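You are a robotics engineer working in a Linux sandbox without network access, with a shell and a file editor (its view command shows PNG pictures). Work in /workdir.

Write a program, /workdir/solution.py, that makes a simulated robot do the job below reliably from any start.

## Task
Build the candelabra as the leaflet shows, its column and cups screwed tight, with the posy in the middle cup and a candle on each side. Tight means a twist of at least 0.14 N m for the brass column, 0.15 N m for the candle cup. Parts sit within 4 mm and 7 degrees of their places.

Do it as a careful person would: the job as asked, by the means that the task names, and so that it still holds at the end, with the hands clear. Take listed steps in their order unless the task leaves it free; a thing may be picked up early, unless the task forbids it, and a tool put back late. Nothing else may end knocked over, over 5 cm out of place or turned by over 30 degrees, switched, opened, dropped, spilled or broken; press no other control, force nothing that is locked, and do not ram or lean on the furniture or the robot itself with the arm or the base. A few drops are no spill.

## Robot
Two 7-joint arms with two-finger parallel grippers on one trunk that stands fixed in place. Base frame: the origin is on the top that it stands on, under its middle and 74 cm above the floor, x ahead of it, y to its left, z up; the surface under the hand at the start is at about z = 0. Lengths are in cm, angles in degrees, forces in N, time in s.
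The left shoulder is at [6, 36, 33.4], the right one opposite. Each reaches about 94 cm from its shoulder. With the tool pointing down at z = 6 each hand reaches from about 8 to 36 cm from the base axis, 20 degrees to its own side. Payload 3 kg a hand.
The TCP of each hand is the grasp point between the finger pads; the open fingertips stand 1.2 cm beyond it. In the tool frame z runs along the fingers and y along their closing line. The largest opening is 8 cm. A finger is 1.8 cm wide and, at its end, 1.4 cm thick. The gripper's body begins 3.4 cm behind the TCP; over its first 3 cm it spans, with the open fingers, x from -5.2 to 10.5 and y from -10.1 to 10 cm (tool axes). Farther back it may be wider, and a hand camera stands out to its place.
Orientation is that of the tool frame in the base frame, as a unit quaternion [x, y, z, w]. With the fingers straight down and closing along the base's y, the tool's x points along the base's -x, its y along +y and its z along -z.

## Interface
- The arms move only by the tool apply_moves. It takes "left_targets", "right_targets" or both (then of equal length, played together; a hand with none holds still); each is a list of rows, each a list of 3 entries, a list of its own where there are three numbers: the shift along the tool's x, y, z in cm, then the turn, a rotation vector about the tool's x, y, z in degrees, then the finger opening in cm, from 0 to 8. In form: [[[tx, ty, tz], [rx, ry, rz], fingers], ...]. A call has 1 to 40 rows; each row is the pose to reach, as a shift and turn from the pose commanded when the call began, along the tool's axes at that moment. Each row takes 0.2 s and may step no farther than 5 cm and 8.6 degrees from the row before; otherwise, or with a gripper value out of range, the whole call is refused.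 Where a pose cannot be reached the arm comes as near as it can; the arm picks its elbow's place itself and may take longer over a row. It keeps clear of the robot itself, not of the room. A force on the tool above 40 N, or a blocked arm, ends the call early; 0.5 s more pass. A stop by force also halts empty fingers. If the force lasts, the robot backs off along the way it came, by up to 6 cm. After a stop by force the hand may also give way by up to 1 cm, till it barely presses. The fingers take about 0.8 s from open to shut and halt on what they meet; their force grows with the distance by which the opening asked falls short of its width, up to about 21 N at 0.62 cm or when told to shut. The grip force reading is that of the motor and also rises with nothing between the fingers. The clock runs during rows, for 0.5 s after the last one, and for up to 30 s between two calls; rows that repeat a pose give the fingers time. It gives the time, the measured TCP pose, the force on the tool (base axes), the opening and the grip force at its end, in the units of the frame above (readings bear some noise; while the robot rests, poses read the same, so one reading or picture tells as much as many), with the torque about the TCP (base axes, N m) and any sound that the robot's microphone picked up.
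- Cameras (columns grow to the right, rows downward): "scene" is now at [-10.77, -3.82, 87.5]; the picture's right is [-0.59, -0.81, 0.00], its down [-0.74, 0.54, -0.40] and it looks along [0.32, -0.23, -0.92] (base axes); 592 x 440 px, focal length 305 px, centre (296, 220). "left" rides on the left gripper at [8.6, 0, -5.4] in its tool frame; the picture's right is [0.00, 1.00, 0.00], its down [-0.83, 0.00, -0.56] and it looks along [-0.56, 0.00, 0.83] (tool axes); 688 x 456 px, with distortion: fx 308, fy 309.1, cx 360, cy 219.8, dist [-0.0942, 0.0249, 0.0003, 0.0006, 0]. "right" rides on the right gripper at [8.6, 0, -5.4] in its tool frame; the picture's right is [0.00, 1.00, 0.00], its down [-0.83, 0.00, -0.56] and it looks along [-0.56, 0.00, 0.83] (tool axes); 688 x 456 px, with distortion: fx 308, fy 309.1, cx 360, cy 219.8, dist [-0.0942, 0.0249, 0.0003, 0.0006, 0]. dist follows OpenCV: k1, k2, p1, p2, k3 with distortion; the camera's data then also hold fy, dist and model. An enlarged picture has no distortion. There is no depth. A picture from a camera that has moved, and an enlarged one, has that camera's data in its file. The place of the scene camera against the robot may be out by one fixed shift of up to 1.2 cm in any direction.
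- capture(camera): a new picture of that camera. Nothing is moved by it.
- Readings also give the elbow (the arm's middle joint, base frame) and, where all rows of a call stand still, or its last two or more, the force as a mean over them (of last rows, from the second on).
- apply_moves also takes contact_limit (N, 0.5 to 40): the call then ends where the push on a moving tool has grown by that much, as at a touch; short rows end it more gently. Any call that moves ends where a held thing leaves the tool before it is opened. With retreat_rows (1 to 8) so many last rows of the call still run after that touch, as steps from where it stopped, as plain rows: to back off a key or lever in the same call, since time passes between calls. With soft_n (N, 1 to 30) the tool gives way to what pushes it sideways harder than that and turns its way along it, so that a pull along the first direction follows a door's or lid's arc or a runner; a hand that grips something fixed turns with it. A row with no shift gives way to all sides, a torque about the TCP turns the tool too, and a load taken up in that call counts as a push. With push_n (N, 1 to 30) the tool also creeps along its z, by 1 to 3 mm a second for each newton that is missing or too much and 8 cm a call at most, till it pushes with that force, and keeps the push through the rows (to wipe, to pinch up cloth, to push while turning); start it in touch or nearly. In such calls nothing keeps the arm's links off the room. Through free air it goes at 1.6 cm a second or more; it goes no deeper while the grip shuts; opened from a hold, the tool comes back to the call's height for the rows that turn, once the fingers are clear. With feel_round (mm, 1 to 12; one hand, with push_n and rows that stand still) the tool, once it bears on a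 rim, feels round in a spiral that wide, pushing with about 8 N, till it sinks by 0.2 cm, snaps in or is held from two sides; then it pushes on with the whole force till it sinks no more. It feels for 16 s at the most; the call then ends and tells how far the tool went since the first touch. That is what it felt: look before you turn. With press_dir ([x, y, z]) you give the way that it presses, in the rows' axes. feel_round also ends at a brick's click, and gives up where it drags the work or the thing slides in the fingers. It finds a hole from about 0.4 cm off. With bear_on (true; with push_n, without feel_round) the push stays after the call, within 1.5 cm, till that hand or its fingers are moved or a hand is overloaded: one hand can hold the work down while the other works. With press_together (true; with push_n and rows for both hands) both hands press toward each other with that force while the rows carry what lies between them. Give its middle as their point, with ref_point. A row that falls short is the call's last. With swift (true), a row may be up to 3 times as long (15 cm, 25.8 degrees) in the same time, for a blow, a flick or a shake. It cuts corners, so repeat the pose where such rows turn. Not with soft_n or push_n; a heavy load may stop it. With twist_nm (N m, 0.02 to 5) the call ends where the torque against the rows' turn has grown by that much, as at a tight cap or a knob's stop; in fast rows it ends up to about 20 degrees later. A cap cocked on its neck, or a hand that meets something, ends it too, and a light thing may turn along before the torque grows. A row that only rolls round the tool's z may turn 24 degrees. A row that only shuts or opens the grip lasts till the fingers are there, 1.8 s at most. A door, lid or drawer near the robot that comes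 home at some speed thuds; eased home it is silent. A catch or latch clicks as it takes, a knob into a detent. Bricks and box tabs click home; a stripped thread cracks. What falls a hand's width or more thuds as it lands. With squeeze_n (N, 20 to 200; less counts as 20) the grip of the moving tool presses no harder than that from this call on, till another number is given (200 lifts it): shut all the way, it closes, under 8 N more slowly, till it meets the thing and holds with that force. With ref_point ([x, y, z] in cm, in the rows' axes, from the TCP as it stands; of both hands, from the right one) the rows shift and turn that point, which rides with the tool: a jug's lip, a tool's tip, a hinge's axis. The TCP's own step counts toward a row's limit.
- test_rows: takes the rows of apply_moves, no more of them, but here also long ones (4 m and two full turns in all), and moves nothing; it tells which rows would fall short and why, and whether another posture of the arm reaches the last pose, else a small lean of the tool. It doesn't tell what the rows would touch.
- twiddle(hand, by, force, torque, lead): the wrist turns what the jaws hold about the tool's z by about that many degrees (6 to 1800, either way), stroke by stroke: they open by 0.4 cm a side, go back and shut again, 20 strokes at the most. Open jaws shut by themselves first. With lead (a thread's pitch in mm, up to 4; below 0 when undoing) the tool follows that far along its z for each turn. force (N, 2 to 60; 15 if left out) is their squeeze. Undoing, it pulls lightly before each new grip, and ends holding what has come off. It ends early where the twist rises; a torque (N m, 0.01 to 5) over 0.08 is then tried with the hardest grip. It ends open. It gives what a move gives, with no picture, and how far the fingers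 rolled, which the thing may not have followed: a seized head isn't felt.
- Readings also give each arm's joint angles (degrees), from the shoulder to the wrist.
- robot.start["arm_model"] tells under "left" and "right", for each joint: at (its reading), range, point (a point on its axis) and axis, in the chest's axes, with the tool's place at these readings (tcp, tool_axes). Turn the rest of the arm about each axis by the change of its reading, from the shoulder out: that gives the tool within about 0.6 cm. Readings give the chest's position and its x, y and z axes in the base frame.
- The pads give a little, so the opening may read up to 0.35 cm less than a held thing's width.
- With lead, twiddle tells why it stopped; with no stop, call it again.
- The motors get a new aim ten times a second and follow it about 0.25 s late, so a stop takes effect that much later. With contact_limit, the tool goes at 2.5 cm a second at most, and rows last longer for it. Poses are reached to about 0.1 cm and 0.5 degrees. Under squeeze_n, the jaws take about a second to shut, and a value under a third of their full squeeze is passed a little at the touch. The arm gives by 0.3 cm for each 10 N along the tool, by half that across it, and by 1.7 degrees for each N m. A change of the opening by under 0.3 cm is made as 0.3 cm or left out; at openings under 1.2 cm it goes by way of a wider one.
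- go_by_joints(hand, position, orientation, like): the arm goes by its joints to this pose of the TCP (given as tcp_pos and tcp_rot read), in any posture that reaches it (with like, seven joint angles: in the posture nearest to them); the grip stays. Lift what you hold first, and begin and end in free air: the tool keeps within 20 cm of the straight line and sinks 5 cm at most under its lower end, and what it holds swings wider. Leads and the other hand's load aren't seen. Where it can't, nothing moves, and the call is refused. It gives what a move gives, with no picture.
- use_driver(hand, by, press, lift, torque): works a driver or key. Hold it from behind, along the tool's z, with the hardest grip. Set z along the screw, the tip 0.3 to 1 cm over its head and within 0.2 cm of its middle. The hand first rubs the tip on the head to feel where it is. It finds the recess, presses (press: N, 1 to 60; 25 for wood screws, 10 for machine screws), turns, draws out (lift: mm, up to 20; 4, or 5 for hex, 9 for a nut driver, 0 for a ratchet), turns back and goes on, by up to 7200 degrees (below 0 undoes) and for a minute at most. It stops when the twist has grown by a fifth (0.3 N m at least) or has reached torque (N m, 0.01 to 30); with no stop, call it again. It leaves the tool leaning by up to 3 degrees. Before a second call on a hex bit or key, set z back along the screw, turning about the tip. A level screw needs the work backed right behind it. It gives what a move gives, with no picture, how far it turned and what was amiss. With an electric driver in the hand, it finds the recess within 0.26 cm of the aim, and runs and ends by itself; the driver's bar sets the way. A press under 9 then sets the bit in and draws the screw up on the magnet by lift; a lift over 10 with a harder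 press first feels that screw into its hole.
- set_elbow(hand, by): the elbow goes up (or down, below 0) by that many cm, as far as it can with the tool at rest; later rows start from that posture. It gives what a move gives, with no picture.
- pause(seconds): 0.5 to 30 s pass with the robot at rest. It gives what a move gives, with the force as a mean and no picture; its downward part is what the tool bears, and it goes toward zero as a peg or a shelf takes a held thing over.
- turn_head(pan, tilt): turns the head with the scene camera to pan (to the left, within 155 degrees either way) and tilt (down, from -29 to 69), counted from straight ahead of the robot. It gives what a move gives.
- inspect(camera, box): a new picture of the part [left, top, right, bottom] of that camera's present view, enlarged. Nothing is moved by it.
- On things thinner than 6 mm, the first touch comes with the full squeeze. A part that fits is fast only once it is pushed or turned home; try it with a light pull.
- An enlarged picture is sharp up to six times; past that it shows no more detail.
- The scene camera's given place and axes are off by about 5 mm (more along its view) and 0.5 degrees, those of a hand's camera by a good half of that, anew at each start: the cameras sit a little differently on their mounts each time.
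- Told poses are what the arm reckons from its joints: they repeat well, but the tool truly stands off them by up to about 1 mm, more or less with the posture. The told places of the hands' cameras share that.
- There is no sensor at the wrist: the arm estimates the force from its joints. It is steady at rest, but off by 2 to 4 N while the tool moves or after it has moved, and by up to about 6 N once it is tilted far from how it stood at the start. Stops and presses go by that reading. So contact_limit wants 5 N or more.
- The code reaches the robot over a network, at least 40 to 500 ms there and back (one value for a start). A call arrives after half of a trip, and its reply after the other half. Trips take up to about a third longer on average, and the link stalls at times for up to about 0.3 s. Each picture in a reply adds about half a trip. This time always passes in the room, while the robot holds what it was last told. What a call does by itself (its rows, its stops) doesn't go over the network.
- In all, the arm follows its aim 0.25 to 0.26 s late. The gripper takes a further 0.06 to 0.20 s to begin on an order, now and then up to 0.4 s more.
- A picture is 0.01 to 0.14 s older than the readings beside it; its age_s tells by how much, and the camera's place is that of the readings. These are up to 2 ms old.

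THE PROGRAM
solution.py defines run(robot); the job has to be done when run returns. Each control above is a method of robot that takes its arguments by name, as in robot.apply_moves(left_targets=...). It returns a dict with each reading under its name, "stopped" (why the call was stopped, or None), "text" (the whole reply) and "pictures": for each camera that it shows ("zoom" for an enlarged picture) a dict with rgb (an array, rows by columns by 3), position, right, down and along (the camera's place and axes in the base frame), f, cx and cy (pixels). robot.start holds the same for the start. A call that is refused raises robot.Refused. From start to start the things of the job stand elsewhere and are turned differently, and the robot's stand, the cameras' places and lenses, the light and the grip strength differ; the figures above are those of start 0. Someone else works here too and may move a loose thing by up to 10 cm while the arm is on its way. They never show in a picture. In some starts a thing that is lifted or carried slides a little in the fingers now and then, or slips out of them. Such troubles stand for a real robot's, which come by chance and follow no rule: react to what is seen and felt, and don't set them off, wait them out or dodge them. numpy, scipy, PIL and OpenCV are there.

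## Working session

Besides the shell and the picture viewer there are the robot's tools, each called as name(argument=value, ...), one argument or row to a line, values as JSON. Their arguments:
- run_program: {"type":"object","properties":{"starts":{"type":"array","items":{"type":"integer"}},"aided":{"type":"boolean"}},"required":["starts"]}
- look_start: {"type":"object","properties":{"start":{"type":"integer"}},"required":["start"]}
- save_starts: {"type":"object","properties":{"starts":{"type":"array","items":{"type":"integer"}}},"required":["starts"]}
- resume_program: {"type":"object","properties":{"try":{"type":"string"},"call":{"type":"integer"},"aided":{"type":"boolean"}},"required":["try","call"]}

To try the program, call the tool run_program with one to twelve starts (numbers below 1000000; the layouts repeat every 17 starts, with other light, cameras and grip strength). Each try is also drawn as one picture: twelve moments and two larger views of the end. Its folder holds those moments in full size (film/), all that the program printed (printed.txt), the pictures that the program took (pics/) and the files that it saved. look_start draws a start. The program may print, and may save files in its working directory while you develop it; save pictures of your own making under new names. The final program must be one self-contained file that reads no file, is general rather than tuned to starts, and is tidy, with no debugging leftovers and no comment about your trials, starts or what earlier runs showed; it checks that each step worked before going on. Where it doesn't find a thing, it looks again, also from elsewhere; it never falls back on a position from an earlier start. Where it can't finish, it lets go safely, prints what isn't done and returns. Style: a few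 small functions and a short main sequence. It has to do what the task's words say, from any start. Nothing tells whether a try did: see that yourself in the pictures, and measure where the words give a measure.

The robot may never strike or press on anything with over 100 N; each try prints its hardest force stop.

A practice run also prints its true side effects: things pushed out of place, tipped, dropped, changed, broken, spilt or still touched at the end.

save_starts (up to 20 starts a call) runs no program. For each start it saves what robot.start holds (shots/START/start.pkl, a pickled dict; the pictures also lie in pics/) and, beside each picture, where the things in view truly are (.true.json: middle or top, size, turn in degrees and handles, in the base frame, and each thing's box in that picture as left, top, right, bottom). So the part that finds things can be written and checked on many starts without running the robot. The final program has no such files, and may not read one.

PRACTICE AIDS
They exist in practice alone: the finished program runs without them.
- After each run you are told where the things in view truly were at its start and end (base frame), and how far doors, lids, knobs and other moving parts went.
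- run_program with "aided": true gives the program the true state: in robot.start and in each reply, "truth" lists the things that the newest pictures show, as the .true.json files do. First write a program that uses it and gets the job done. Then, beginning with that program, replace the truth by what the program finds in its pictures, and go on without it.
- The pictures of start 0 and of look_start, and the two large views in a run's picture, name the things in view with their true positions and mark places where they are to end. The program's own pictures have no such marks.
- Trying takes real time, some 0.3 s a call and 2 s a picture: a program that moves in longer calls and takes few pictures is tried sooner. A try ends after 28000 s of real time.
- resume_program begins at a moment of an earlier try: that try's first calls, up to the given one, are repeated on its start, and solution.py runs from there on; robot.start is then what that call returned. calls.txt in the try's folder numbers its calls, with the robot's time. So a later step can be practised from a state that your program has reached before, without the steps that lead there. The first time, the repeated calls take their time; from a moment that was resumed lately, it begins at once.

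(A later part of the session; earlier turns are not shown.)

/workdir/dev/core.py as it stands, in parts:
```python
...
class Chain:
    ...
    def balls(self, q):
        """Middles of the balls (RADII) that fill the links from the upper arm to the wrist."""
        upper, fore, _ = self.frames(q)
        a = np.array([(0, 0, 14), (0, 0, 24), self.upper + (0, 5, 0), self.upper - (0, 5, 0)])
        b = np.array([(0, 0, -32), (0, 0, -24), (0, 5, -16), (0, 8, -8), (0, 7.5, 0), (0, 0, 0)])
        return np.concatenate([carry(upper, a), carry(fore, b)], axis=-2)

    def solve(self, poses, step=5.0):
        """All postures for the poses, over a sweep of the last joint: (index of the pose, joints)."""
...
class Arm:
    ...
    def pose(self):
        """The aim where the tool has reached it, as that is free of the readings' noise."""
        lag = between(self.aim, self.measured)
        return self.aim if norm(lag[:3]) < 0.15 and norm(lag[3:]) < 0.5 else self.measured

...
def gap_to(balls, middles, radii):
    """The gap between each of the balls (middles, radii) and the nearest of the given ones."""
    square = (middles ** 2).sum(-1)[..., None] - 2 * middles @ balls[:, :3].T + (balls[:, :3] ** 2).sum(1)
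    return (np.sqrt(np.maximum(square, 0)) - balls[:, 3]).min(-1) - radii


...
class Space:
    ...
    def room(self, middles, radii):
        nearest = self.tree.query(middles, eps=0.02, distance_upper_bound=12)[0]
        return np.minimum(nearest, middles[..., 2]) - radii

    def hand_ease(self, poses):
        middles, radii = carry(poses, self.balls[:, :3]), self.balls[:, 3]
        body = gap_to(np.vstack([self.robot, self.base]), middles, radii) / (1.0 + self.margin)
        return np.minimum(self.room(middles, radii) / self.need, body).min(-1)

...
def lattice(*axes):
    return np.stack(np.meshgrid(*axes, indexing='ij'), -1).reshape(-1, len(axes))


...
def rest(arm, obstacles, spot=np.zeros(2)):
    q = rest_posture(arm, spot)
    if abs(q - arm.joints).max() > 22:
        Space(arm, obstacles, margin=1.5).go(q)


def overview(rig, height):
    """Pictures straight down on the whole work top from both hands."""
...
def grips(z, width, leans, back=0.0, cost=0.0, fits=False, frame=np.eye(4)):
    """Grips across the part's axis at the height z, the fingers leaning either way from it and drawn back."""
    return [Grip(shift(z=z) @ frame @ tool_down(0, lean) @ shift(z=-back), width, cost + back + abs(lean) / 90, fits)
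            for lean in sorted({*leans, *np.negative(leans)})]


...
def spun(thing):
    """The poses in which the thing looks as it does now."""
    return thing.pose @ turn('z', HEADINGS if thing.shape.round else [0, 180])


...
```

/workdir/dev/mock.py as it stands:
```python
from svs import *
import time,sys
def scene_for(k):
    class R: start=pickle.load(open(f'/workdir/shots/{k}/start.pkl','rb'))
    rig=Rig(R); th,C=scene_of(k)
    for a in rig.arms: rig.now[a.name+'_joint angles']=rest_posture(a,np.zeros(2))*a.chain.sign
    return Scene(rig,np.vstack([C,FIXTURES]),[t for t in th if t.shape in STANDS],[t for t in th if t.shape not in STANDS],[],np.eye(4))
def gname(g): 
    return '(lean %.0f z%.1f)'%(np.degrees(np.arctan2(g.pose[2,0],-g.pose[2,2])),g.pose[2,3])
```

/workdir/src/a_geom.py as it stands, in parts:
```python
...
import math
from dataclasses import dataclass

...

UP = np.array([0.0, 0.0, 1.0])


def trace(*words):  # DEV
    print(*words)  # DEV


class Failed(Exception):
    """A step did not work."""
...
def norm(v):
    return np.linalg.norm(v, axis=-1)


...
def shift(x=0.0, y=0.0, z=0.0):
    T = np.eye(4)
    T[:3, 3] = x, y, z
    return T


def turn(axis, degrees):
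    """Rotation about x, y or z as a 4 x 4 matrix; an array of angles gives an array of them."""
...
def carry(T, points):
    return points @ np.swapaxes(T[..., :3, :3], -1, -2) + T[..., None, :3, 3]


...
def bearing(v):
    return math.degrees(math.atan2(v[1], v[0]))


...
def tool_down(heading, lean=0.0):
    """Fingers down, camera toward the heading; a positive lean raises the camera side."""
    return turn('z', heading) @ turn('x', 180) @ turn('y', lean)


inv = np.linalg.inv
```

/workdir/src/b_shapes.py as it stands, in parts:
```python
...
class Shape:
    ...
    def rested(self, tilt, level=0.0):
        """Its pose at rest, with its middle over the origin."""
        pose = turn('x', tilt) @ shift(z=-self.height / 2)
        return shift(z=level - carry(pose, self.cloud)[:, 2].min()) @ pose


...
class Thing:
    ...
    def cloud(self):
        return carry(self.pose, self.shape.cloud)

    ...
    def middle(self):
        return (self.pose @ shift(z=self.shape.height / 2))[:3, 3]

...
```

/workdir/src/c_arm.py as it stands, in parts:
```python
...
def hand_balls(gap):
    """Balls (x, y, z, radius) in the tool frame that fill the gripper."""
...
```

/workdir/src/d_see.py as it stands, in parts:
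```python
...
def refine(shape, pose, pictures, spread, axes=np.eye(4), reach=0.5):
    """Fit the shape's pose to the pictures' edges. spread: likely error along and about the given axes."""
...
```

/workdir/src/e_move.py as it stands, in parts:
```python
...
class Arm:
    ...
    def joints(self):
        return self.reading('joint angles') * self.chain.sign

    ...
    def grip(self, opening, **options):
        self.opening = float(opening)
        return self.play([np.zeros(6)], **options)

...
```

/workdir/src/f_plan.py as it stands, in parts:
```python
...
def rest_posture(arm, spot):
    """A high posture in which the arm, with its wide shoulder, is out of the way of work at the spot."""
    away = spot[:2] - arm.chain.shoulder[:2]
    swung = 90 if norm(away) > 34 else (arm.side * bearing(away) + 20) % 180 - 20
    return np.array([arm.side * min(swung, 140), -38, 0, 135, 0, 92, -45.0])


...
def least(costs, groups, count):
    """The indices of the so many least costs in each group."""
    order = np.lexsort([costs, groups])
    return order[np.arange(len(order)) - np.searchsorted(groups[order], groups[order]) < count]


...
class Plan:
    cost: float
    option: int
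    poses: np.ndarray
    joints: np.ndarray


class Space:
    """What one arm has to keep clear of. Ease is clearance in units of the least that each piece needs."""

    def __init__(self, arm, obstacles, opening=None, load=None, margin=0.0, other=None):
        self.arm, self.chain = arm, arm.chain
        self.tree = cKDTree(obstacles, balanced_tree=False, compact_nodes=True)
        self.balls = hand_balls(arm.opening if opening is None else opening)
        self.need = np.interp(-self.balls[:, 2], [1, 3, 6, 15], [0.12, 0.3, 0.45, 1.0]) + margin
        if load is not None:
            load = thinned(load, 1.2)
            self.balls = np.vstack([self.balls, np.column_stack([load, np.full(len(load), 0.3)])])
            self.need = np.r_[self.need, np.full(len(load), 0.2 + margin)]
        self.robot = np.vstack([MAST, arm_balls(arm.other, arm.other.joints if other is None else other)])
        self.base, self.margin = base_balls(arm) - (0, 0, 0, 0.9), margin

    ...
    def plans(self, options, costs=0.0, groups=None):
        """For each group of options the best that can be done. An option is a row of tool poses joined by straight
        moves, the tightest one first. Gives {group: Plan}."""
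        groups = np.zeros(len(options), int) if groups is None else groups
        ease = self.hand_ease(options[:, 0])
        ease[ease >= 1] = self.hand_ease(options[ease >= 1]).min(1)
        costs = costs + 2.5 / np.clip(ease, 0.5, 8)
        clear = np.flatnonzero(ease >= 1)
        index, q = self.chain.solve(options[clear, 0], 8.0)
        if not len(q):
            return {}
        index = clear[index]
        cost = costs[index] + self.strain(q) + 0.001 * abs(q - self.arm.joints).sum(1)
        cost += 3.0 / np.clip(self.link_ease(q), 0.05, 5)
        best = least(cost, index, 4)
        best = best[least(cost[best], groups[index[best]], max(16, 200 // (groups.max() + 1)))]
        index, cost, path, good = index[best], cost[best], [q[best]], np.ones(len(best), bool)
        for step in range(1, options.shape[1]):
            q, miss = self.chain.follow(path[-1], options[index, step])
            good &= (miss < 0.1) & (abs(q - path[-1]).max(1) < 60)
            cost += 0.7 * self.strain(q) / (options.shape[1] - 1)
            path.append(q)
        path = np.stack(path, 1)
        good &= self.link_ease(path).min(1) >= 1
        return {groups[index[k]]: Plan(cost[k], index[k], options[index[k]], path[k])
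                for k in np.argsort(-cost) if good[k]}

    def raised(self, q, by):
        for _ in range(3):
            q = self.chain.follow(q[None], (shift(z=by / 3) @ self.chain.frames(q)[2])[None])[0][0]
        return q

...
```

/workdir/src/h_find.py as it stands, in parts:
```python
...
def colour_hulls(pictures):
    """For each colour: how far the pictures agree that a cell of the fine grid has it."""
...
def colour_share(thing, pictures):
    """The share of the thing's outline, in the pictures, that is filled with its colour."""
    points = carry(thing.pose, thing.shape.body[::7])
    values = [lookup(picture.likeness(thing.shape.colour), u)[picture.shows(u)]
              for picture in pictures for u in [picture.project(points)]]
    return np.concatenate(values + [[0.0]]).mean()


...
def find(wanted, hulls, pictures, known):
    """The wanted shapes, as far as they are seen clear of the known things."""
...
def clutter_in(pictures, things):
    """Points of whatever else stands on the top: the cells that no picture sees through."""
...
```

```bash
cd /workdir && cat > src/i_scene.py <<'EOF'


# ---------------------------------------------------------------- the work top

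LEVELS = {FOOT: 0.0, COLUMN: BOSS_Z, BRANCH: BOSS_Z + COLUMN.height - PEG}
LEVELS[DISH] = LEVELS[BRANCH] + SEAT_Z
LEVELS[CUP] = LEVELS[DISH] + 0.25
LEVELS[CANDLE] = LEVELS[POSY] = LEVELS[CUP] + CUP_FLOOR
LEFT, MIDDLE, RIGHT = -ARM_X, 0.0, ARM_X
STEPS = [(FOOT, MIDDLE), (COLUMN, MIDDLE), (BRANCH, MIDDLE), (DISH, MIDDLE), (DISH, LEFT), (DISH, RIGHT),
         (CUP, LEFT), (CUP, RIGHT), (CUP, MIDDLE), (POSY, MIDDLE), (CANDLE, LEFT), (CANDLE, RIGHT)]


@dataclass(eq=False)
class Scene:
    """What is known of the top. site: the candelabra's place, with x along the branch; built: its steps so far."""
    rig: Rig
    clutter: np.ndarray = None
    stands: list = ()
    loose: list = ()
    built: list = ()
    site: np.ndarray = None

    def place(self, step):
        return Thing(step[0], self.site @ shift(step[1], 0, LEVELS[step[0]]))

    @property
    def due(self):
        return [step for step in STEPS if step not in self.built]

    @property
    def things(self):
        return [*self.stands, *self.loose, *map(self.place, self.built)]

    def obstacles(self, without=None):
        return np.vstack([FIXTURES, self.clutter] + [thing.cloud for thing in self.things if thing is not without])


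def find_site(scene, hulls, pictures):
    """Find anew where the foot stands and how the branch is turned."""
    foot, quality = refine(FOOT, scene.site, pictures, [0.3, 0.3, 0, 0, 0, 0], reach=0.9)
    if quality < 0.35:
        foot = next(iter(find([FOOT], hulls, pictures, scene.stands)), Thing(FOOT, foot)).pose
    scene.site = shift(*foot[:2, 3]) @ turn('z', bearing(scene.site[:, 0]))
    if (BRANCH, MIDDLE) in scene.built:
        sites = scene.site @ turn('z', np.arange(-90, 90, 2))
        scene.site = max(sites, key=lambda site: colour_share(Thing(BRANCH, site @ shift(z=LEVELS[BRANCH])), pictures))


def survey(scene, height=50):
    """Look over the whole top and note where everything is."""
    pictures = overview(scene.rig, height)
    hulls = colour_hulls(pictures)
    scene.stands, scene.loose = find(STANDS, hulls, pictures, []), []
    if scene.built:
        find_site(scene, hulls, pictures)
    wanted = [shape for shape, _ in scene.due]
    for shape in dict.fromkeys(KIT):
        scene.loose += find([shape] * wanted.count(shape), hulls, pictures, scene.things)
    scene.clutter = clutter_in(pictures, scene.things)
    trace('survey', scene.rig.now['t'], [(t.shape.name, *t.middle.round(1).tolist(), round(t.tilt)) for t in scene.loose])
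EOF
cat > src/j_grips.py <<'EOF'


# ---------------------------------------------------------------- choosing grips, ways and the site

@dataclass(eq=False)
class Grip:
    pose: np.ndarray  # of the tool, in the part's frame
    width: float
    cost: float
    fits: bool  # whether the part can be put in its place with it


def grips(z, width, leans, back=0.0, cost=0.0, fits=False, frame=np.eye(4)):
    """Grips across the part's axis at the height z, the fingers leaning either way from it and drawn back."""
    return [Grip(shift(z=z) @ frame @ tool_down(0, lean) @ shift(z=-back), width, cost + back + abs(lean) / 90, fits)
            for lean in sorted({*leans, *np.negative(leans)})]


ACROSS, ENDWISE = turn('z', 90), turn('x', 90)
GRIPS = {
    FOOT: grips(3.25, 3.0, [0, 10], fits=True),
    COLUMN: grips(6.0, 2.6, [0], fits=True) + grips(5.9, 2.6, [20, 60, 75, 90, 110], 0.1)
    + grips(5.9, 2.6, [42, 52, 130], 0.5) + grips(3.5, 7.0, [0], 0.5, 3.0, frame=ENDWISE),
    BRANCH: grips(4.3, 1.8, [0, 15], fits=True) + grips(5.95, 2.4, [0, 20, 50, 65, 80, 95], 0.5, 0.5, True, ACROSS)
    + grips(2.5, 2.5, [60, 75, 90, 105, 120], 0.2, 1.0, frame=ACROSS),
    DISH: grips(1.0, 5.2, [0, 15], fits=True) + grips(0.9, 5.2, [0, 25, 35, 45], 0.55, 0.3, True)
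    + grips(0.6, 5.2, [135, 145], 0.6),
    CUP: grips(2.5, 2.9, [0], fits=True) + grips(2.3, 2.9, [15, 70, 90, 110], 0.2)
    + grips(2.3, 2.9, [30, 42, 52], 0.55) + grips(1.8, 2.9, [135, 160], 0.5) + grips(1.7, 3.4, [0], 0.4, 2.0, frame=ENDWISE),
    CANDLE: grips(9.6, 2.1, [0, 20, 40], fits=True) + grips(7.5, 2.1, [60, 75, 90, 110], 0.3, 0.3, True),
    POSY: grips(3.9, 2.1, [62, 75, 85, 95], 0.3, fits=True) + grips(3.2, 2.1, [50, 65, 80, 110, 125], 0.55, 1.0),
}
STEADYING = grips(2.4, 2.9, [45, 60, 75, 90], 0.3)  # round an outer cup
ROLLS = {COLUMN: 45, DISH: 30, CUP: 45}  # how far a part is turned either way over its place
HOVER, RISE, SPARE = 6.0, 4.0, 1.2


def keys_for(scene, grips):
    return list(itertools.product(scene.rig.arms, grips))


def strayed(tools, slack):
    """Tool poses that stray at random: as the part will sit in the fingers, and as they come round it, askew and
    off centre by as much as the slack in their opening allows."""
    x, y, z, lean, skew = np.random.default_rng(0).uniform(-1, 1, (5, len(tools)))
    held = tools @ turn('y', 7 * lean)
    held[:, :3, 3] += 0.35 * x[:, None] * held[:, :3, 0] + 0.12 * z[:, None] * held[:, :3, 2]
    coming = turn('z', 6 * slack * skew) @ held
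    coming[:, :3, 3] = held[:, :3, 3] + slack / 2 * y[:, None] * coming[:, :3, 1] * [1, 1, 0]
    return held, coming


def ways(keys, poses, obstacles, rise, roll=0, slack=None, other=None):
    """How a part can be taken from one of the poses or left there: {(arm, grip): Plan} for the keys that work.

    A plan's poses are the grip, half drawn back, drawn back, raised, and then the grip rolled about the part.
    With a slack, the grips stray. other: the other arm's posture, if it is not at rest.
    """
    found = {}
    for arm, width in dict.fromkeys((arm, grip.width) for arm, grip in keys):
        some = [grip for user, grip in keys if user is arm and grip.width == width]
        parts, gripping = np.tile(poses, (len(some), 1, 1)), np.repeat([grip.pose for grip in some], len(poses), 0)
        held = tools = parts @ gripping
        opening = min(width + SPARE + (slack or 0), 8.0)
        if slack is not None:
            held, tools = strayed(tools, max(opening - width - SPARE, 0))
        path = [tools, tools @ shift(z=-HOVER / 2), tools @ shift(z=-HOVER), shift(z=rise) @ tools]
        path += [parts @ turn('z', share * roll) @ gripping for share in (0.5, 1, 0.5, 0, -0.5, -1) if roll]
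        space = Space(arm, obstacles, opening, other=rest_posture(arm.other, poses[0, :3, 3]) if other is None else other)
        costs = 4 * abs(tools[:, 2, 1]) + 3 * norm((tools - held)[:, :3, 1]) + 0.5 * norm((tools - held)[:, :3, 3])
        for group, plan in space.plans(np.stack(path, 1), costs, np.arange(len(tools)) // len(poses)).items():
            plan.opening, plan.load = opening, inv(held[plan.option]) @ parts[plan.option]
            found[arm, some[group]] = plan
    return found


def spun(thing, spins=HEADINGS):
    """The poses in which the thing looks as it does now."""
    return thing.pose @ turn('z', spins if thing.shape.round else spins // 180 * 180)


def ways_out(scene, thing):
    """The ways to take a loose thing; the plain ones if there are any."""
    keys, obstacles = keys_for(scene, GRIPS[thing.shape]), scene.obstacles()
    rise = 2.8 if thing.shape in (BRANCH, CANDLE, POSY) and thing.tilt < 30 else 1.0
    found = ways(keys, spun(thing, HEADINGS if thing.shape.round else np.array([0, 180])), obstacles, rise)
    for slack in (0, 1.5, 3, 5) if 45 < thing.tilt < 135 and thing.shape.round else (0,):
        found = found or ways(keys, spun(thing, np.arange(0, 360, 0.4)), obstacles, rise, slack=slack)
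    return found


def ways_in(scene, step, obstacles):
    """The ways to put a part in its place. For the middle cup, the other hand has to steady the branch."""
    shape, place = step[0], scene.place(step)
    keys = keys_for(scene, [grip for grip in GRIPS[shape] if grip.fits])
    poses = spun(place, HEADINGS if shape.round else np.array([0, 180]))
    if step != (CUP, MIDDLE):
        return ways(keys, poses, obstacles, RISE, ROLLS.get(shape, 0))
    found, spins = {}, np.array([0, 20, 40, -20, -40])
    for end, back in itertools.product((LEFT, RIGHT), (0, 180)):
        cup = scene.place((CUP, end))
        for (helper, _), hold in ways(keys_for(scene, STEADYING), spun(cup, spins + back), obstacles, 0.5).items():
            mine = [key for key in keys if key[0] is helper.other]
            for key, plan in ways(mine, poses, obstacles, RISE, ROLLS[CUP], other=hold.joints[0]).items():
                plan.cost, plan.steadying = plan.cost + hold.cost, (cup, hold)
                found[key] = min(plan, found.get(key, plan), key=lambda p: p.cost)
    return found


def open_spots(obstacles, count):
    """Spots on the bare top with the most room round them."""
    spots = lattice(np.arange(10, 44, 1.5), np.arange(-66, 66, 1.5))
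    low = cKDTree(obstacles[:, :2]).query(spots)[0]
    tall = cKDTree(obstacles[obstacles[:, 2] > 5, :2]).query(spots)[0]
    score = np.minimum(low, 8) + 0.5 * np.minimum(tall, norm(abs(spots) - [6, 36]) - 10).clip(None, 14)
    score -= 0.03 * norm(spots - [26, 0])
    for _ in range(count):
        spot = spots[np.argmax(score)]
        score[norm(spots - spot) < 8] = -np.inf
        yield spot


def stations(shape, obstacles, upright):
    """Places where the shape can be put down for a new grip, each as the poses that lead to the same rest."""
    tree = cKDTree(obstacles[:, :2])
    for spot in open_spots(obstacles, 6):
        if upright:
            slants = [turn('y', slant) for slant in ((0, 12, -12) if shape is CUP else (0,))]
            options = [np.vstack([shift(*spot) @ turn('z', HEADINGS) @ slant @ shape.rested(0) for slant in slants])]
        else:
            laid = [Thing(shape, shift(*spot) @ turn('z', way) @ shape.rested(shape.lying)) for way in range(0, 360, 45)]
            options = [spun(thing, HEADINGS if shape.round else np.array([0, 180])) for thing in laid]
        for poses in options:
            if tree.query(carry(poses[0], shape.cloud[::3])[:, :2])[0].min() > 1.0:
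                yield poses


@dataclass(eq=False)
class Move:
    cost: float
    thing: Thing
    arm: Arm
    grip: Grip
    take: Plan
    leave: Plan
    step: tuple = None  # none if the thing is only put down for a new grip


def moves(thing, here, there, step=None):
    """The moves between two places, given the ways at each."""
    return [Move(plan.cost + there[key].cost + key[1].cost, thing, *key, plan, there[key], step)
            for key, plan in here.items() if key in there]


def cheapest(options):
    return min(options, key=lambda option: option.cost)


def regrip(scene, thing, here, there):
    """A move to a station from which the thing can go to its place, or else to one with more ways than it has."""
    shape, obstacles, found, roomy = thing.shape, scene.obstacles(thing), [], []
    for upright in [True] * (shape in (COLUMN, CUP, DISH)) + [False] * (shape is not FOOT):
        for poses in stations(shape, obstacles, upright):
            first = moves(thing, here, ways(list(here), poses, obstacles, 2.0))
            onward = ways(keys_for(scene, GRIPS[shape]), poses, obstacles, 1.0) if first else {}
            if moves(thing, onward, there):
                found.append(cheapest(first))
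                found[-1].cost += cheapest(moves(thing, onward, there)).cost
            elif first and not upright:
                roomy.append(cheapest(first))
                roomy[-1].cost -= 0.3 * len(onward)
            if len(found) > 2 or len(roomy) > 12:
                break
        if found:
            return found
    return roomy


def next_move(scene):
    """The best move toward the next step; the candles may go before the posy."""
    for step in scene.due[:2 if scene.due[0][0] is POSY else 1]:
        things = [thing for thing in scene.loose if thing.shape is step[0]]
        there = ways_in(scene, step, scene.obstacles(things[0] if len(things) == 1 else None))
        heres = {thing: ways_out(scene, thing) for thing in things if there}
        options = [move for thing, here in heres.items() for move in moves(thing, here, there, step)]
        for thing, here in heres.items():
            options = options or (regrip(scene, thing, here, there) if here else [])
        if options:
            return cheapest(options)
    name = scene.due[0][0].name
    raise Failed(f'no way to bring a {name} to its place' if things else f'no {name} is seen')


def promising_sites(scene, foot):
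    """Places and headings for the candelabra, the roomiest first; the foot is best left where it stands."""
    obstacles = scene.obstacles(foot)
    spots = lattice(np.arange(10, 44, 1.5), np.arange(-48, 48, 1.5))
    bare = (cKDTree(obstacles[:, :2]).query(spots)[0] > 6.2) & (norm(spots - foot.middle[:2]) > 3)
    spots = np.vstack([foot.middle[:2], spots[bare]])
    sites = np.array([shift(*spot) @ turn('z', HEADINGS[:12]) for spot in spots]).reshape(-1, 4, 4)
    studs = carry(sites, np.array([(x, 0, 0) for x in (MIDDLE, LEFT, RIGHT)]))[..., :2]
    tall = np.minimum(cKDTree(np.vstack([obstacles[obstacles[:, 2] > 16, :2], [(1.5, 0)]])).query(studs)[0],
                      norm(abs(studs) - [6, 36]) - 10)
    score = tall.min(1).clip(None, 13) + 0.15 * tall.clip(None, 22).sum(1) + 3 * (np.arange(len(sites)) < 12)
    for thing in scene.loose:
        if thing.shape not in (FOOT, COLUMN, BRANCH):
            score += 0.3 * norm(studs - thing.middle[:2]).min(1).clip(None, 15)
    for _ in range(8):
        best = np.argmax(score)
        yield sites[best]
        score -= 2 * (norm(studs - studs[best]).max(1) < 6)
        score[best] = -np.inf


def rehearse(scene):
    """How many steps can be planned from the scene on."""
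    while scene.due:
        try:
            move = next_move(scene)
        except Failed as why:
            trace('   rehearsal:', why)
            break
        scene.loose = [thing for thing in scene.loose if thing is not move.thing]
        scene.built = [*scene.built, move.step or next(step for step in scene.due if step[0] is move.thing.shape)]
    return len(scene.built)


def choose_site(scene):
    """Settle where the candelabra is built: at the first site where all steps can be planned."""
    foot = next((thing for thing in scene.loose if thing.shape is FOOT), None)
    if foot is None:
        raise Failed('no foot is seen')
    tried = []
    for site in promising_sites(scene, foot):
        stays = norm(site[:2, 3] - foot.middle[:2]) < 0.1
        loose = [thing for thing in scene.loose if not (stays and thing is foot)]
        trial = replace(scene, site=site, loose=loose, built=STEPS[:int(stays)])
        tried.append((rehearse(replace(trial)), -len(tried), trial))
        trace('site', site[:2, 3].round(1), round(bearing(site[:, 0])), 'stays' * int(stays), tried[-1][0])
        if tried[-1][0] > len(scene.loose) - 1:
            break
    best = max(tried)[2]
    scene.site, scene.loose, scene.built = best.site, best.loose, best.built
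EOF
python3 - <<'EOF'
def sub(f,a,b):
    s=open(f).read(); assert a in s,(f,a); open(f,'w').write(s.replace(a,b))
sub('src/a_geom.py','import dataclass','import dataclass, replace')
sub('src/f_plan.py','''    joints: np.ndarray

''','''    joints: np.ndarray
    opening: float = 8.0
    load: np.ndarray = None  # the part's pose in the tool frame
    steadying: tuple = None  # the cup that the other hand is to hold, and that hand's plan

''')
sub('dev/mock.py','np.vstack([C,FIXTURES])','C')
sub('dev/mock.py',',[],np.eye(4))',',[],None)')
EOF
cat > /tmp/e.py <<'EOF'
from mock import *
ORD=[FOOT,COLUMN,BRANCH,DISH,CUP,POSY,CANDLE]
for a in sys.argv[1:]:
    k,n=a.split(':'); sc=scene_for(int(k))
    for th in sc.loose:
        if n in th.shape.name:
            t=time.time(); W=ways_out(sc,th)
            best=sorted(W.items(),key=lambda kv:kv[1].cost)[:2]
            print(k,th.shape.name,th.middle.round(1),len(W),'%.0fs'%(time.time()-t),[(a.name,gname(g),round(p.cost,1),p.opening) for (a,g),p in best])
EOF
./build; ./py /tmp/e.py 3:posy 4:posy 6:posy 7:posy 10:posy 15:posy 7:col 9:col 14:col 11:dish 16:dish
```

```text
3 posy [  4.  -19.7   1.9] 2 34s [('right', '(lean 125 z2.9)', np.float64(6.9), 8.0), ('right', '(lean 110 z3.0)', np.float64(9.5), 8.0)]
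4 posy [  7.3 -50.3   1.9] 2 23s [('right', '(lean 62 z4.0)', np.float64(10.3), 6.3), ('right', '(lean 50 z3.6)', np.float64(11.4), 6.3)]
6 posy [ 18.3 -12.2   1.9] 0 29s []
7 posy [  5.8 -13.1   4.7] 0 9s []
10 posy [8.9 4.8 1.9] 4 36s [('right', '(lean 62 z4.0)', np.float64(6.8), 8.0), ('right', '(lean 50 z3.6)', np.float64(6.9), 8.0)]
15 posy [  7.9 -21.5   1.9] 3 9s [('left', '(lean 50 z3.6)', np.float64(6.6), 3.3), ('right', '(lean 62 z4.0)', np.float64(8.6), 3.3)]
7 column [11.3 -2.5  1.4] 4 30s [('left', '(lean -90 z5.9)', np.float64(5.0), 8.0), ('left', '(lean 75 z5.9)', np.float64(5.4), 8.0)]
9 column [7.7 0.4 1.4] 0 36s []
14 column [ 1.5 23.2  1.4] 0 29s []
11 dish [28.3 35.   2.2] 12 0s [('left', '(lean 35 z1.4)', np.float64(3.4), 6.4), ('right', '(lean 35 z1.4)', np.float64(4.1), 6.4)]
11 dish [35.1 33.   2.2] 14 1s [('left', '(lean 25 z1.4)', np.float64(2.9), 6.4), ('left', '(lean -25 z1.4)', np.float64(2.9), 6.4)]
11 dish [21.6 37.   2.2] 2 7s [('left', '(lean 35 z1.4)', np.float64(6.7), 6.4), ('left', '(lean 25 z1.4)', np.float64(10.3), 6.4)]
16 dish [37.7 31.8  2.1] 16 1s [('left', '(lean 25 z1.4)', np.float64(2.8), 6.4), ('left', '(lean 0 z1.0)', np.float64(3.2), 6.4)]
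16 dish [31.2 34.1  2.1] 5 0s [('left', '(lean 25 z1.4)', np.float64(4.1), 6.4), ('right', '(lean 0 z1.5)', np.float64(4.1), 6.4)]
16 dish [24.5 36.5  2.2] 7 8s [('right', '(lean 35 z1.4)', np.float64(5.5), 6.4), ('left', '(lean 0 z1.0)', np.float64(5.5), 6.4)]
```

```bash
cd /workdir && cat > /tmp/c.py <<'EOF'
from mock import *
import core
RNG={'posy':((1.2,4.0),2.1),'column':((2.6,6.3),2.6)}
def search(sc,th,arm,opening,maxskew,endwise=False):
    (z0,z1),w=RNG[th.shape.name]
    if endwise: z0,z1,w=3.5,3.5,7.0
    sp=Space(arm,sc.obstacles(),opening,other=rest_posture(arm.other,th.middle))
    lying=th.tilt>45; rnd=np.random.default_rng(0)
    def tools(u):
        T=th.pose@turn('z',180*u[:,0]); T[:,:3,3]+=((z0+z1)/2+(z1-z0)/2*u[:,1:2])*th.pose[:3,2]
        T=T@(ENDWISE if endwise else np.eye(4))@tool_down(0,(0 if endwise else 140)*u[:,2]); T[:,:3,3]-=(.35+.35*u[:,3:4])*T[:,:3,2]
        S=turn('z',maxskew*lying*u[:,4])@T; S[:,:3,3]=T[:,:3,3]+lying*max(0,opening-w-.6)/2*u[:,5:6]*S[:,:3,1]*[1,1,0]
        return S
    def ease(u):
        T=tools(u); e=sp.hand_ease(T); g=e>np.quantile(e,.6); 
        e[g]=np.minimum(e[g],sp.hand_ease(np.stack([T[g]@shift(z=-3),T[g]@shift(z=-6),shift(z=.6)@T[g]],1)).min(1)); e[~g]-=5; return e
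    u=rnd.uniform(-1,1,(3000,6)); e=ease(u)
    for s in (.2,.12,.08,.05,.03):
        k=np.argsort(-e)[:60]; v=(np.repeat(u[k],15,0)+rnd.normal(0,s,(900,6))*[.4,1,.4,1,1,1]).clip(-1,1)
        u=np.vstack([u[k],v]); e=np.r_[e[k],ease(v)]
    k=np.argmax(e); T=tools(u[k:k+1])[0]; b=u[k]
    m=carry(T,sp.balls[:,:3]); ee=np.minimum(sp.room(m,sp.balls[:,3])/sp.need,gap_to(np.vstack([sp.robot,sp.base]),m,sp.balls[:,3]))
    i,q=arm.chain.solve(T[None],4.)
    print('  ',arm.name,'open',opening,'end'*endwise,'ease %.2f'%e[k],'z %.1f lean %.0f back %.2f skew %.0f off %.1f'%((z0+z1)/2+(z1-z0)/2*b[1],140*b[2],.35+.35*b[3],maxskew*b[4],max(0,opening-w-.6)/2*b[5]),'dir',T[:3,2].round(2),'ik',len(q),sp.balls[np.argsort(ee)[:2],:3].round(1).tolist())
for a in sys.argv[1:]:
    k,n=a.split(':'); sc=scene_for(int(k)); th=[t for t in sc.loose if n in t.shape.name][0]; print(a,th.middle.round(1))
    arm=sc.rig.arms[int(th.middle[1]<0)]; w=RNG[th.shape.name][1]
    for op,sk in((w+.7,5),(w+1.5,15),(w+3,30),(8,35)): search(sc,th,arm,op,sk)
    if n=='col': search(sc,th,arm,8,8,True)
EOF
(./py /tmp/c.py 3:posy 4:posy 6:posy 7:posy 10:posy > /tmp/e1.txt & ./py /tmp/c.py 7:col 9:col 14:col 15:posy > /tmp/e2.txt; wait); cat /tmp/e1.txt /tmp/e2.txt
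```

```text
3:posy [  4.  -19.7   1.9]
   right open 2.8  ease 1.06 z 4.0 lean -83 back 0.66 skew 1 off -0.0 dir [-0.06 -0.48 -0.87] ik 15 [[0.0, 8.2, -5.7], [0.8, -2.5, 0.9]]
   right open 3.6  ease 1.23 z 3.7 lean 115 back 0.67 skew 15 off 0.1 dir [-0.51 -0.4  -0.76] ik 42 [[-0.8, 2.9, 0.9], [0.0, -8.2, -5.7]]
   right open 5.1  ease 2.61 z 3.3 lean 118 back 0.70 skew 30 off 0.2 dir [-0.49 -0.43 -0.76] ik 40 [[-0.8, 3.6, 0.9], [0.0, -8.2, -5.7]]
   right open 8  ease 3.41 z 3.5 lean 115 back 0.54 skew 35 off 2.0 dir [-0.46 -0.38 -0.8 ] ik 38 [[0.0, -8.2, -5.7], [-0.3, -4.7, 0.4]]
4:posy [  7.3 -50.3   1.9]
   right open 2.8  ease 0.78 z 4.0 lean -55 back 0.66 skew -4 off -0.0 dir [-0.14  0.53 -0.83] ik 13 [[0.0, 8.2, -5.7], [-0.8, -2.5, 0.9]]
   right open 3.6  ease 1.31 z 3.3 lean 52 back 0.66 skew -14 off 0.3 dir [-0.19  0.45 -0.87] ik 26 [[0.0, -2.0, -5.7], [0.0, -8.2, -5.7]]
   right open 5.1  ease 2.04 z 3.2 lean 61 back 0.70 skew -30 off 0.4 dir [ 0.01  0.35 -0.93] ik 50 [[-4.1, -1.0, -5.4], [0.0, -4.0, -1.6]]
   right open 8  ease 2.22 z 3.2 lean 62 back 0.63 skew -29 off 1.7 dir [-0.05  0.3  -0.95] ik 56 [[0.0, -8.2, -5.7], [0.3, -4.7, -0.4]]
6:posy [ 18.3 -12.2   1.9]
   right open 2.8  ease 2.38 z 4.0 lean -83 back 0.69 skew -2 off -0.0 dir [-0.29 -0.23 -0.93] ik 41 [[-0.3, 2.1, 0.4], [0.3, 2.1, 0.4]]
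   right open 3.6  ease 2.44 z 4.0 lean -76 back 0.69 skew -3 off -0.4 dir [-0.23 -0.31 -0.92] ik 42 [[-0.3, 2.5, 0.4], [-0.8, 2.9, 0.9]]
   right open 5.1  ease 1.97 z 4.0 lean -76 back 0.70 skew -2 off -1.2 dir [-0.18 -0.27 -0.94] ik 43 [[-0.8, -3.6, 0.9], [-0.3, 3.2, 0.4]]
   right open 8  ease 1.24 z 4.0 lean 71 back 0.66 skew -9 off 2.7 dir [-0.08 -0.24 -0.97] ik 36 [[-0.3, -4.7, 0.4], [0.8, 5.1, 0.9]]
7:posy [  5.8 -13.1   4.7]
   right open 2.8  ease 2.34 z 3.9 lean 64 back 0.69 skew -0 off -0.0 dir [ 0.85  0.29 -0.43] ik 53 [[0.0, -8.2, -5.7], [0.0, 8.2, -5.7]]
   right open 3.6  ease 2.37 z 4.0 lean 64 back 0.70 skew -5 off -0.1 dir [ 0.85  0.29 -0.43] ik 53 [[0.0, -8.2, -5.7], [0.0, 8.2, -5.7]]
   right open 5.1  ease 2.38 z 4.0 lean 65 back 0.69 skew 6 off 0.9 dir [ 0.86  0.29 -0.43] ik 53 [[0.0, -8.2, -5.7], [0.0, 8.2, -5.7]]
   right open 8  ease 2.31 z 3.8 lean 64 back 0.69 skew -12 off 0.5 dir [ 0.85  0.29 -0.44] ik 57 [[0.0, -8.2, -5.7], [0.0, 8.2, -5.7]]
10:posy [8.9 4.8 1.9]
   left open 2.8  ease 0.73 z 3.8 lean -54 back 0.65 skew 5 off 0.0 dir [-0.41  0.05 -0.91] ik 63 [[8.9, -0.7, -6.6], [0.0, 0.0, -5.7]]
   left open 3.6  ease 1.27 z 3.5 lean 54 back 0.50 skew 15 off 0.0 dir [-0.39 -0.2  -0.9 ] ik 130 [[0.0, 0.0, -5.7], [0.0, 2.1, -5.7]]
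   left open 5.1  ease 1.94 z 3.9 lean -56 back 0.69 skew 18 off -0.0 dir [-0.34 -0.24 -0.91] ik 118 [[-0.3, -3.2, -0.4], [0.0, -2.0, -5.7]]
   left open 8  ease 2.11 z 4.0 lean 60 back 0.52 skew 23 off -1.0 dir [-0.28 -0.19 -0.94] ik 125 [[0.0, 2.1, -5.7], [0.3, 4.7, -0.4]]
7:col [11.3 -2.5  1.4]
   right open 3.3  ease 2.57 z 4.7 lean -86 back 0.70 skew 1 off 0.0 dir [-0.25  0.02 -0.97] ik 70 [[0.0, -3.8, -8.3], [-0.8, 2.8, 0.9]]
   right open 4.1  ease 2.46 z 5.3 lean -88 back 0.58 skew -2 off 0.4 dir [-0.19  0.01 -0.98] ik 86 [[-0.8, 3.2, 0.9], [0.0, -3.8, -8.3]]
   right open 5.6  ease 2.45 z 3.9 lean -81 back 0.64 skew 3 off 0.9 dir [-0.2   0.12 -0.97] ik 108 [[0.0, -3.8, -8.3], [0.0, -6.1, -5.7]]
   right open 8  ease 2.78 z 4.8 lean -85 back 0.69 skew 7 off 2.0 dir [-0.15  0.06 -0.99] ik 92 [[8.9, -0.7, -6.6], [-0.3, 4.7, 0.4]]
   right open 8 end ease 1.71 z 3.5 lean 110 back 0.70 skew 8 off 0.2 dir [-0.61 -0.28 -0.74] ik 39 [[8.9, 0.7, -6.6], [0.0, -8.2, -5.7]]
9:col [7.7 0.4 1.4]
   left open 3.3  ease 0.76 z 5.7 lean -49 back 0.70 skew -5 off -0.0 dir [-0.18  0.67 -0.72] ik 43 [[-0.8, 2.8, 0.9], [8.9, -0.7, -6.6]]
   left open 4.1  ease 0.45 z 6.0 lean -48 back 0.58 skew -9 off 0.4 dir [-0.08  0.7  -0.71] ik 44 [[0.0, -8.2, -5.7], [8.9, -0.7, -6.6]]
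   left open 5.6  ease 0.11 z 5.8 lean -45 back 0.19 skew -3 off 1.2 dir [-0.11  0.73 -0.68] ik 44 [[-0.8, 3.9, 0.9], [8.9, -0.7, -6.6]]
   left open 8  ease -0.12 z 4.6 lean -43 back 0.60 skew 35 off -0.5 dir [-0.57  0.5  -0.65] ik 37 [[8.9, 0.7, -6.6], [8.9, -0.7, -6.6]]
   left open 8 end ease 0.30 z 3.5 lean 103 back 0.70 skew -2 off -0.0 dir [-0.8  -0.09 -0.6 ] ik 39 [[8.9, 0.7, -6.6], [-4.1, -1.0, -5.4]]
14:col [ 1.5 23.2  1.4]
   left open 3.3  ease -0.57 z 2.8 lean 140 back 0.67 skew -4 off 0.0 dir [-0.53  0.54 -0.65] ik 41 [[0.0, 8.2, -5.7], [-0.8, -2.8, 0.9]]
   left open 4.1  ease 0.80 z 2.6 lean 140 back 0.62 skew -15 off 0.0 dir [-0.47  0.57 -0.67] ik 40 [[0.0, 8.2, -5.7], [0.8, 3.2, 0.9]]
   left open 5.6  ease 1.72 z 2.8 lean -123 back 0.70 skew -30 off 0.7 dir [-0.16  0.5  -0.85] ik 24 [[0.8, 3.9, 0.9], [0.0, -8.2, -5.7]]
   left open 8  ease 1.92 z 2.6 lean -119 back 0.67 skew -35 off 1.7 dir [-0.12  0.44 -0.89] ik 31 [[-0.8, -5.1, 0.9], [0.3, -4.7, -0.4]]
   left open 8 end ease 0.55 z 3.5 lean 104 back 0.70 skew 8 off 0.1 dir [ 0.3   0.69 -0.66] ik 44 [[0.8, -5.1, 0.9], [0.3, -4.7, 0.4]]
15:posy [  7.9 -21.5   1.9]
   right open 2.8  ease 1.98 z 3.8 lean 61 back 0.70 skew 1 off -0.0 dir [-0.06 -0.34 -0.94] ik 54 [[-4.1, -1.0, -5.4], [0.0, 8.2, -5.7]]
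   right open 3.6  ease 2.02 z 3.8 lean 61 back 0.65 skew 1 off 0.2 dir [-0.04 -0.34 -0.94] ik 52 [[0.0, 0.0, -5.7], [-4.1, -1.0, -5.4]]
   right open 5.1  ease 2.37 z 3.8 lean 61 back 0.58 skew 0 off 1.2 dir [-0.02 -0.32 -0.95] ik 54 [[-4.1, -1.0, -5.4], [0.0, -2.0, -5.7]]
   right open 8  ease 2.47 z 4.0 lean 63 back 0.46 skew -0 off 1.8 dir [-0.02 -0.28 -0.96] ik 61 [[0.0, -2.0, -5.7], [-4.1, -1.0, -5.4]]
```

```bash
cd /workdir && python3 - <<'EOF'
def sub(f,a,b):
    s=open(f).read(); assert a in s,(f,a); open(f,'w').write(s.replace(a,b))
def cut(f,a,b,new):
    s=open(f).read(); i=s.index(a); j=s.index(b,i); open(f,'w').write(s[:i]+new+s[j:])
sub('src/a_geom.py','''    T = np.eye(4)
    T[:3, 3] = x, y, z
    return T
''','''    """Translation as a 4 x 4 matrix; arrays give an array of them."""
    T = np.tile(np.eye(4), np.shape(x + y + z) + (1, 1))
    T[..., 0, 3], T[..., 1, 3], T[..., 2, 3] = x, y, z
    return T
''')
sub('src/a_geom.py','''UP = np.array([0.0, 0.0, 1.0])
''','''UP = np.array([0.0, 0.0, 1.0])
RANDOM = np.random.default_rng(0)
''')
f='src/j_grips.py'
cut(f,'@dataclass(eq=False)\nclass Grip','def ways_in','''@dataclass(eq=False)
class Grip:
    pads: np.ndarray  # the tool's pose in the part's frame, were it not drawn back
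    back: float
    width: float
    cost: float = 0.0
    fits: bool = False  # whether the part can be put in its place with it

    @property
    def pose(self):
        return self.pads @ shift(z=-self.back)


def grips(z, width, leans, back=0.0, cost=0.0, fits=False, spin=0):
    """Grips across the part's axis at the height z, with the fingers leaning either way from that axis."""
    return [Grip(shift(z=z) @ tool_down(spin, lean), back, width, cost + back + abs(lean) / 90, fits)
            for lean in sorted({*leans, *np.negative(leans)})]


GRIPS = {
    FOOT: grips(3.25, 3.0, [0, 10], fits=True),
    COLUMN: grips(6.0, 2.6, [0], fits=True) + grips(5.9, 2.6, [20, 60, 75, 90, 110], 0.2)
    + grips(5.9, 2.6, [42, 52], 0.5) + grips(2.8, 2.6, [65, 90, 120], 0.4, 1.0),
    BRANCH: grips(4.3, 1.8, [0, 15], fits=True) + grips(5.95, 2.4, [0, 20, 50, 65, 80, 95], 0.5, 0.5, True, 90)
    + grips(2.5, 2.5, [60, 75, 90, 105, 120], 0.2, 1.0, spin=90),
    DISH: grips(1.0, 5.2, [0, 15], fits=True) + grips(0.9, 5.2, [0, 25, 35, 45], 0.55, 0.3, True)
    + grips(0.6, 5.2, [135, 145], 0.6),
    CUP: grips(2.5, 2.9, [0], fits=True) + grips(2.3, 2.9, [15, 70, 90, 110], 0.2)
    + grips(2.3, 2.9, [30, 42, 52], 0.55) + grips(1.9, 2.9, [135, 160], 0.5),
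    CANDLE: grips(9.6, 2.1, [0, 20, 40], fits=True) + grips(7.5, 2.1, [60, 75, 90, 110], 0.4, 0.3, True),
    POSY: grips(3.9, 2.1, [62, 75, 85, 95], 0.4, fits=True) + grips(3.5, 2.1, [52, 115], 0.55, 1.0),
}
STEADYING = grips(2.4, 2.9, [45, 60, 75, 90], 0.3)  # round an outer cup
ROLLS = {COLUMN: 45, DISH: 30, CUP: 45}  # how far a part is turned either way over its place
HOVER, RISE, SPARE = 6.0, 4.0, 1.2


def keys_for(scene, grips):
    return list(itertools.product(scene.rig.arms, grips))


def spun(thing):
    """The poses in which the thing looks as it does now."""
    return thing.pose @ turn('z', HEADINGS if thing.shape.round else [0, 180])


def round_grips(tools, rise):
    """The poses that go with each grip: itself, half drawn back, drawn back and raised."""
    return [tools, tools @ shift(z=-HOVER / 2), tools @ shift(z=-HOVER), shift(z=rise) @ tools]


def ways(keys, poses, obstacles, rise, roll=0, other=None):
    """How a part can be taken from one of the poses or left there: {(arm, grip): Plan} for the keys that work.

    roll: how far the part has to turn either way. other: the other arm's posture, if it is not at rest.
    """
    found = {}
    for arm, width in dict.fromkeys((arm, grip.width) for arm, grip in keys):
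        some = [grip for user, grip in keys if user is arm and grip.width == width]
        parts, held = np.tile(poses, (len(some), 1, 1)), np.repeat([grip.pose for grip in some], len(poses), 0)
        path = round_grips(parts @ held, rise)
        path += [parts @ turn('z', share * roll) @ held for share in (0.5, 1, 0.5, 0, -0.5, -1) if roll]
        posture = rest_posture(arm.other, poses[0, :3, 3]) if other is None else other
        plans = Space(arm, obstacles, width + SPARE, other=posture).plans(
            np.stack(path, 1), 4 * abs(path[0][:, 2, 1]), np.arange(len(parts)) // len(poses))
        found.update({(arm, some[group]): plan for group, plan in plans.items()})
    return found


def tight_ways(scene, thing, arm, rise, skew):
    """Fingertip grips, varied at random toward the most room. They meet the thing askew by up to so many degrees."""
    some, back = GRIPS[thing.shape], 0.65
    space = Space(arm, scene.obstacles(), max(grip.width for grip in some) + 0.7 + skew / 13, margin=-0.06,
                  other=rest_posture(arm.other, thing.middle))
    which, u = np.repeat(np.arange(len(some)), 100), RANDOM.uniform(-1, 1, (100 * len(some), 4))
    for spread in (0.4, 0.25, 0.15, 0.08, 0.04):
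        spin = 200 * u[:, 0] if thing.shape.round else 180 * (u[:, 0] > 0)
        pads = np.array([grip.pads for grip in some])[which] @ turn('y', 12 * u[:, 1]) @ shift(0.25 * u[:, 2])
        tools = thing.pose @ turn('z', spin) @ pads
        tools[:, :3, :3] = (turn('z', skew * u[:, 3]) @ tools)[:, :3, :3]
        options = np.stack(round_grips(tools @ shift(z=-back), rise), 1)
        ease = space.hand_ease(options[:, 0])
        ease[ease > 0] = space.hand_ease(options[ease > 0]).min(1)
        best = least(-ease, which, 5)
        groups, which, u = which[best], np.repeat(which[best], 8), np.repeat(u[best], 8, 0)
        u = (u + RANDOM.normal(0, spread, u.shape) * [0.15, 1, 1, 1] * (np.arange(len(u)) % 8 > 0)[:, None]).clip(-1, 1)
    return {(arm, Grip(pads[best[plan.option]], back, some[group].width)): plan
            for group, plan in space.plans(options[best], 0.0, groups).items()}


def ways_out(scene, thing):
    """The ways to take a loose thing; the plain ones if there are any."""
    rise = 2.8 if thing.shape in (BRANCH, CANDLE, POSY) and thing.tilt < 30 else 0.7
    found = ways(keys_for(scene, GRIPS[thing.shape]), spun(thing), scene.obstacles(), rise)
    for skew in (0, 15, 30) if 45 < thing.tilt < 135 else (0,):
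        found = found or {key: plan for arm in scene.rig.arms
                          for key, plan in tight_ways(scene, thing, arm, rise, skew).items()}
    return found


''')
sub(f,"poses = spun(place, HEADINGS if shape.round else np.array([0, 180]))","poses = spun(place)")
sub(f,'''    found, spins = {}, np.array([0, 20, 40, -20, -40])
    for end, back in itertools.product((LEFT, RIGHT), (0, 180)):
        cup = scene.place((CUP, end))
        for (helper, _), hold in ways(keys_for(scene, STEADYING), spun(cup, spins + back), obstacles, 0.5).items():
''','''    found, spins = {}, turn('z', np.r_[-45:46:15, 135:226:15])
    for cup in (scene.place((CUP, LEFT)), scene.place((CUP, RIGHT))):
        for (helper, _), hold in ways(keys_for(scene, STEADYING), cup.pose @ spins, obstacles, 0.5).items():
''')
sub(f,"[spun(thing, HEADINGS if shape.round else np.array([0, 180])) for thing in laid]","map(spun, laid)")
sub(f,"                yield poses\n","                yield shift(z=0.3) @ poses\n")
sub(f,"onward = ways(keys_for(scene, GRIPS[shape]), poses, obstacles, 1.0)","onward = ways(keys_for(scene, GRIPS[shape]), shift(z=-0.3) @ poses, obstacles, 1.0)")
f='src/f_plan.py'
sub(f,'''    opening: float = 8.0
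    load: np.ndarray = None  # the part's pose in the tool frame
''','''    opening: float
''')
sub(f,"options[index[k]], path[k])","options[index[k]], path[k], self.opening)")
sub(f,'''        self.balls = hand_balls(arm.opening if opening is None else opening)
''','''        self.opening = arm.gap if opening is None else opening
        self.balls = hand_balls(self.opening)
''')
EOF
./build; ./py /tmp/e.py 3:posy 4:posy 6:posy 7:posy 10:posy 15:posy 7:col 9:col 14:col 11:dish 16:dish 9:cup | sed 's/np.float64//g'
```

```text
3 posy [  4.  -19.7   1.9] 7 4s [('right', '(lean -90 z4.1)', (5.5), 2.8), ('right', '(lean -85 z4.0)', (5.6), 2.8)]
4 posy [  7.3 -50.3   1.9] 2 4s [('right', '(lean 52 z4.2)', (6.7), 3.9538461538461536), ('right', '(lean 54 z3.8)', (9.3), 3.9538461538461536)]
6 posy [ 18.3 -12.2   1.9] 20 7s [('left', '(lean 85 z4.1)', (2.7), 2.8), ('left', '(lean 83 z3.7)', (2.7), 2.8)]
7 posy [  5.8 -13.1   4.7] 0 2s []
10 posy [8.9 4.8 1.9] 7 5s [('right', '(lean -53 z4.1)', (3.7), 3.9538461538461536), ('right', '(lean 54 z4.1)', (4.1), 3.9538461538461536)]
15 posy [  7.9 -21.5   1.9] 7 4s [('left', '(lean 57 z4.1)', (4.6), 2.8), ('left', '(lean 55 z3.7)', (4.9), 2.8)]
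7 column [11.3 -2.5  1.4] 10 5s [('left', '(lean -92 z5.8)', (2.9), 3.3), ('left', '(lean -74 z3.1)', (3.1), 3.3)]
9 column [7.7 0.4 1.4] 2 4s [('right', '(lean -54 z6.1)', (4.9), 3.3), ('right', '(lean -52 z6.1)', (5.1), 3.3)]
14 column [ 1.5 23.2  1.4] 1 8s [('left', '(lean -124 z2.6)', (6.8), 5.607692307692307)]
11 dish [28.3 35.   2.2] 12 0s [('left', '(lean 35 z1.4)', (3.4), 6.4), ('right', '(lean 35 z1.4)', (4.1), 6.4)]
11 dish [35.1 33.   2.2] 14 1s [('left', '(lean 25 z1.4)', (2.9), 6.4), ('left', '(lean -25 z1.4)', (2.9), 6.4)]
11 dish [21.6 37.   2.2] 6 4s [('right', '(lean 37 z1.5)', (6.3), 5.9), ('right', '(lean 34 z1.4)', (6.6), 5.9)]
16 dish [37.7 31.8  2.1] 16 1s [('left', '(lean 25 z1.4)', (2.8), 6.4), ('left', '(lean 0 z1.0)', (3.2), 6.4)]
16 dish [31.2 34.1  2.1] 5 0s [('left', '(lean 25 z1.4)', (4.1), 6.4), ('right', '(lean 0 z1.5)', (4.1), 6.4)]
16 dish [24.5 36.5  2.2] 10 7s [('right', '(lean -15 z1.6)', (4.8), 5.9), ('right', '(lean 31 z1.6)', (4.9), 5.9)]
9 cup [15.6 23.2  1.4] 1 0s [('left', '(lean 135 z1.5)', (4.6), 4.1)]
9 cup [29.3 23.7  2.5] 14 2s [('left', '(lean 52 z2.6)', (2.4), 4.1), ('left', '(lean 42 z2.7)', (2.5), 4.1)]
9 cup [36.3 23.4  2.5] 14 2s [('left', '(lean 30 z2.8)', (2.2), 4.1), ('left', '(lean 42 z2.7)', (2.4), 4.1)]
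```

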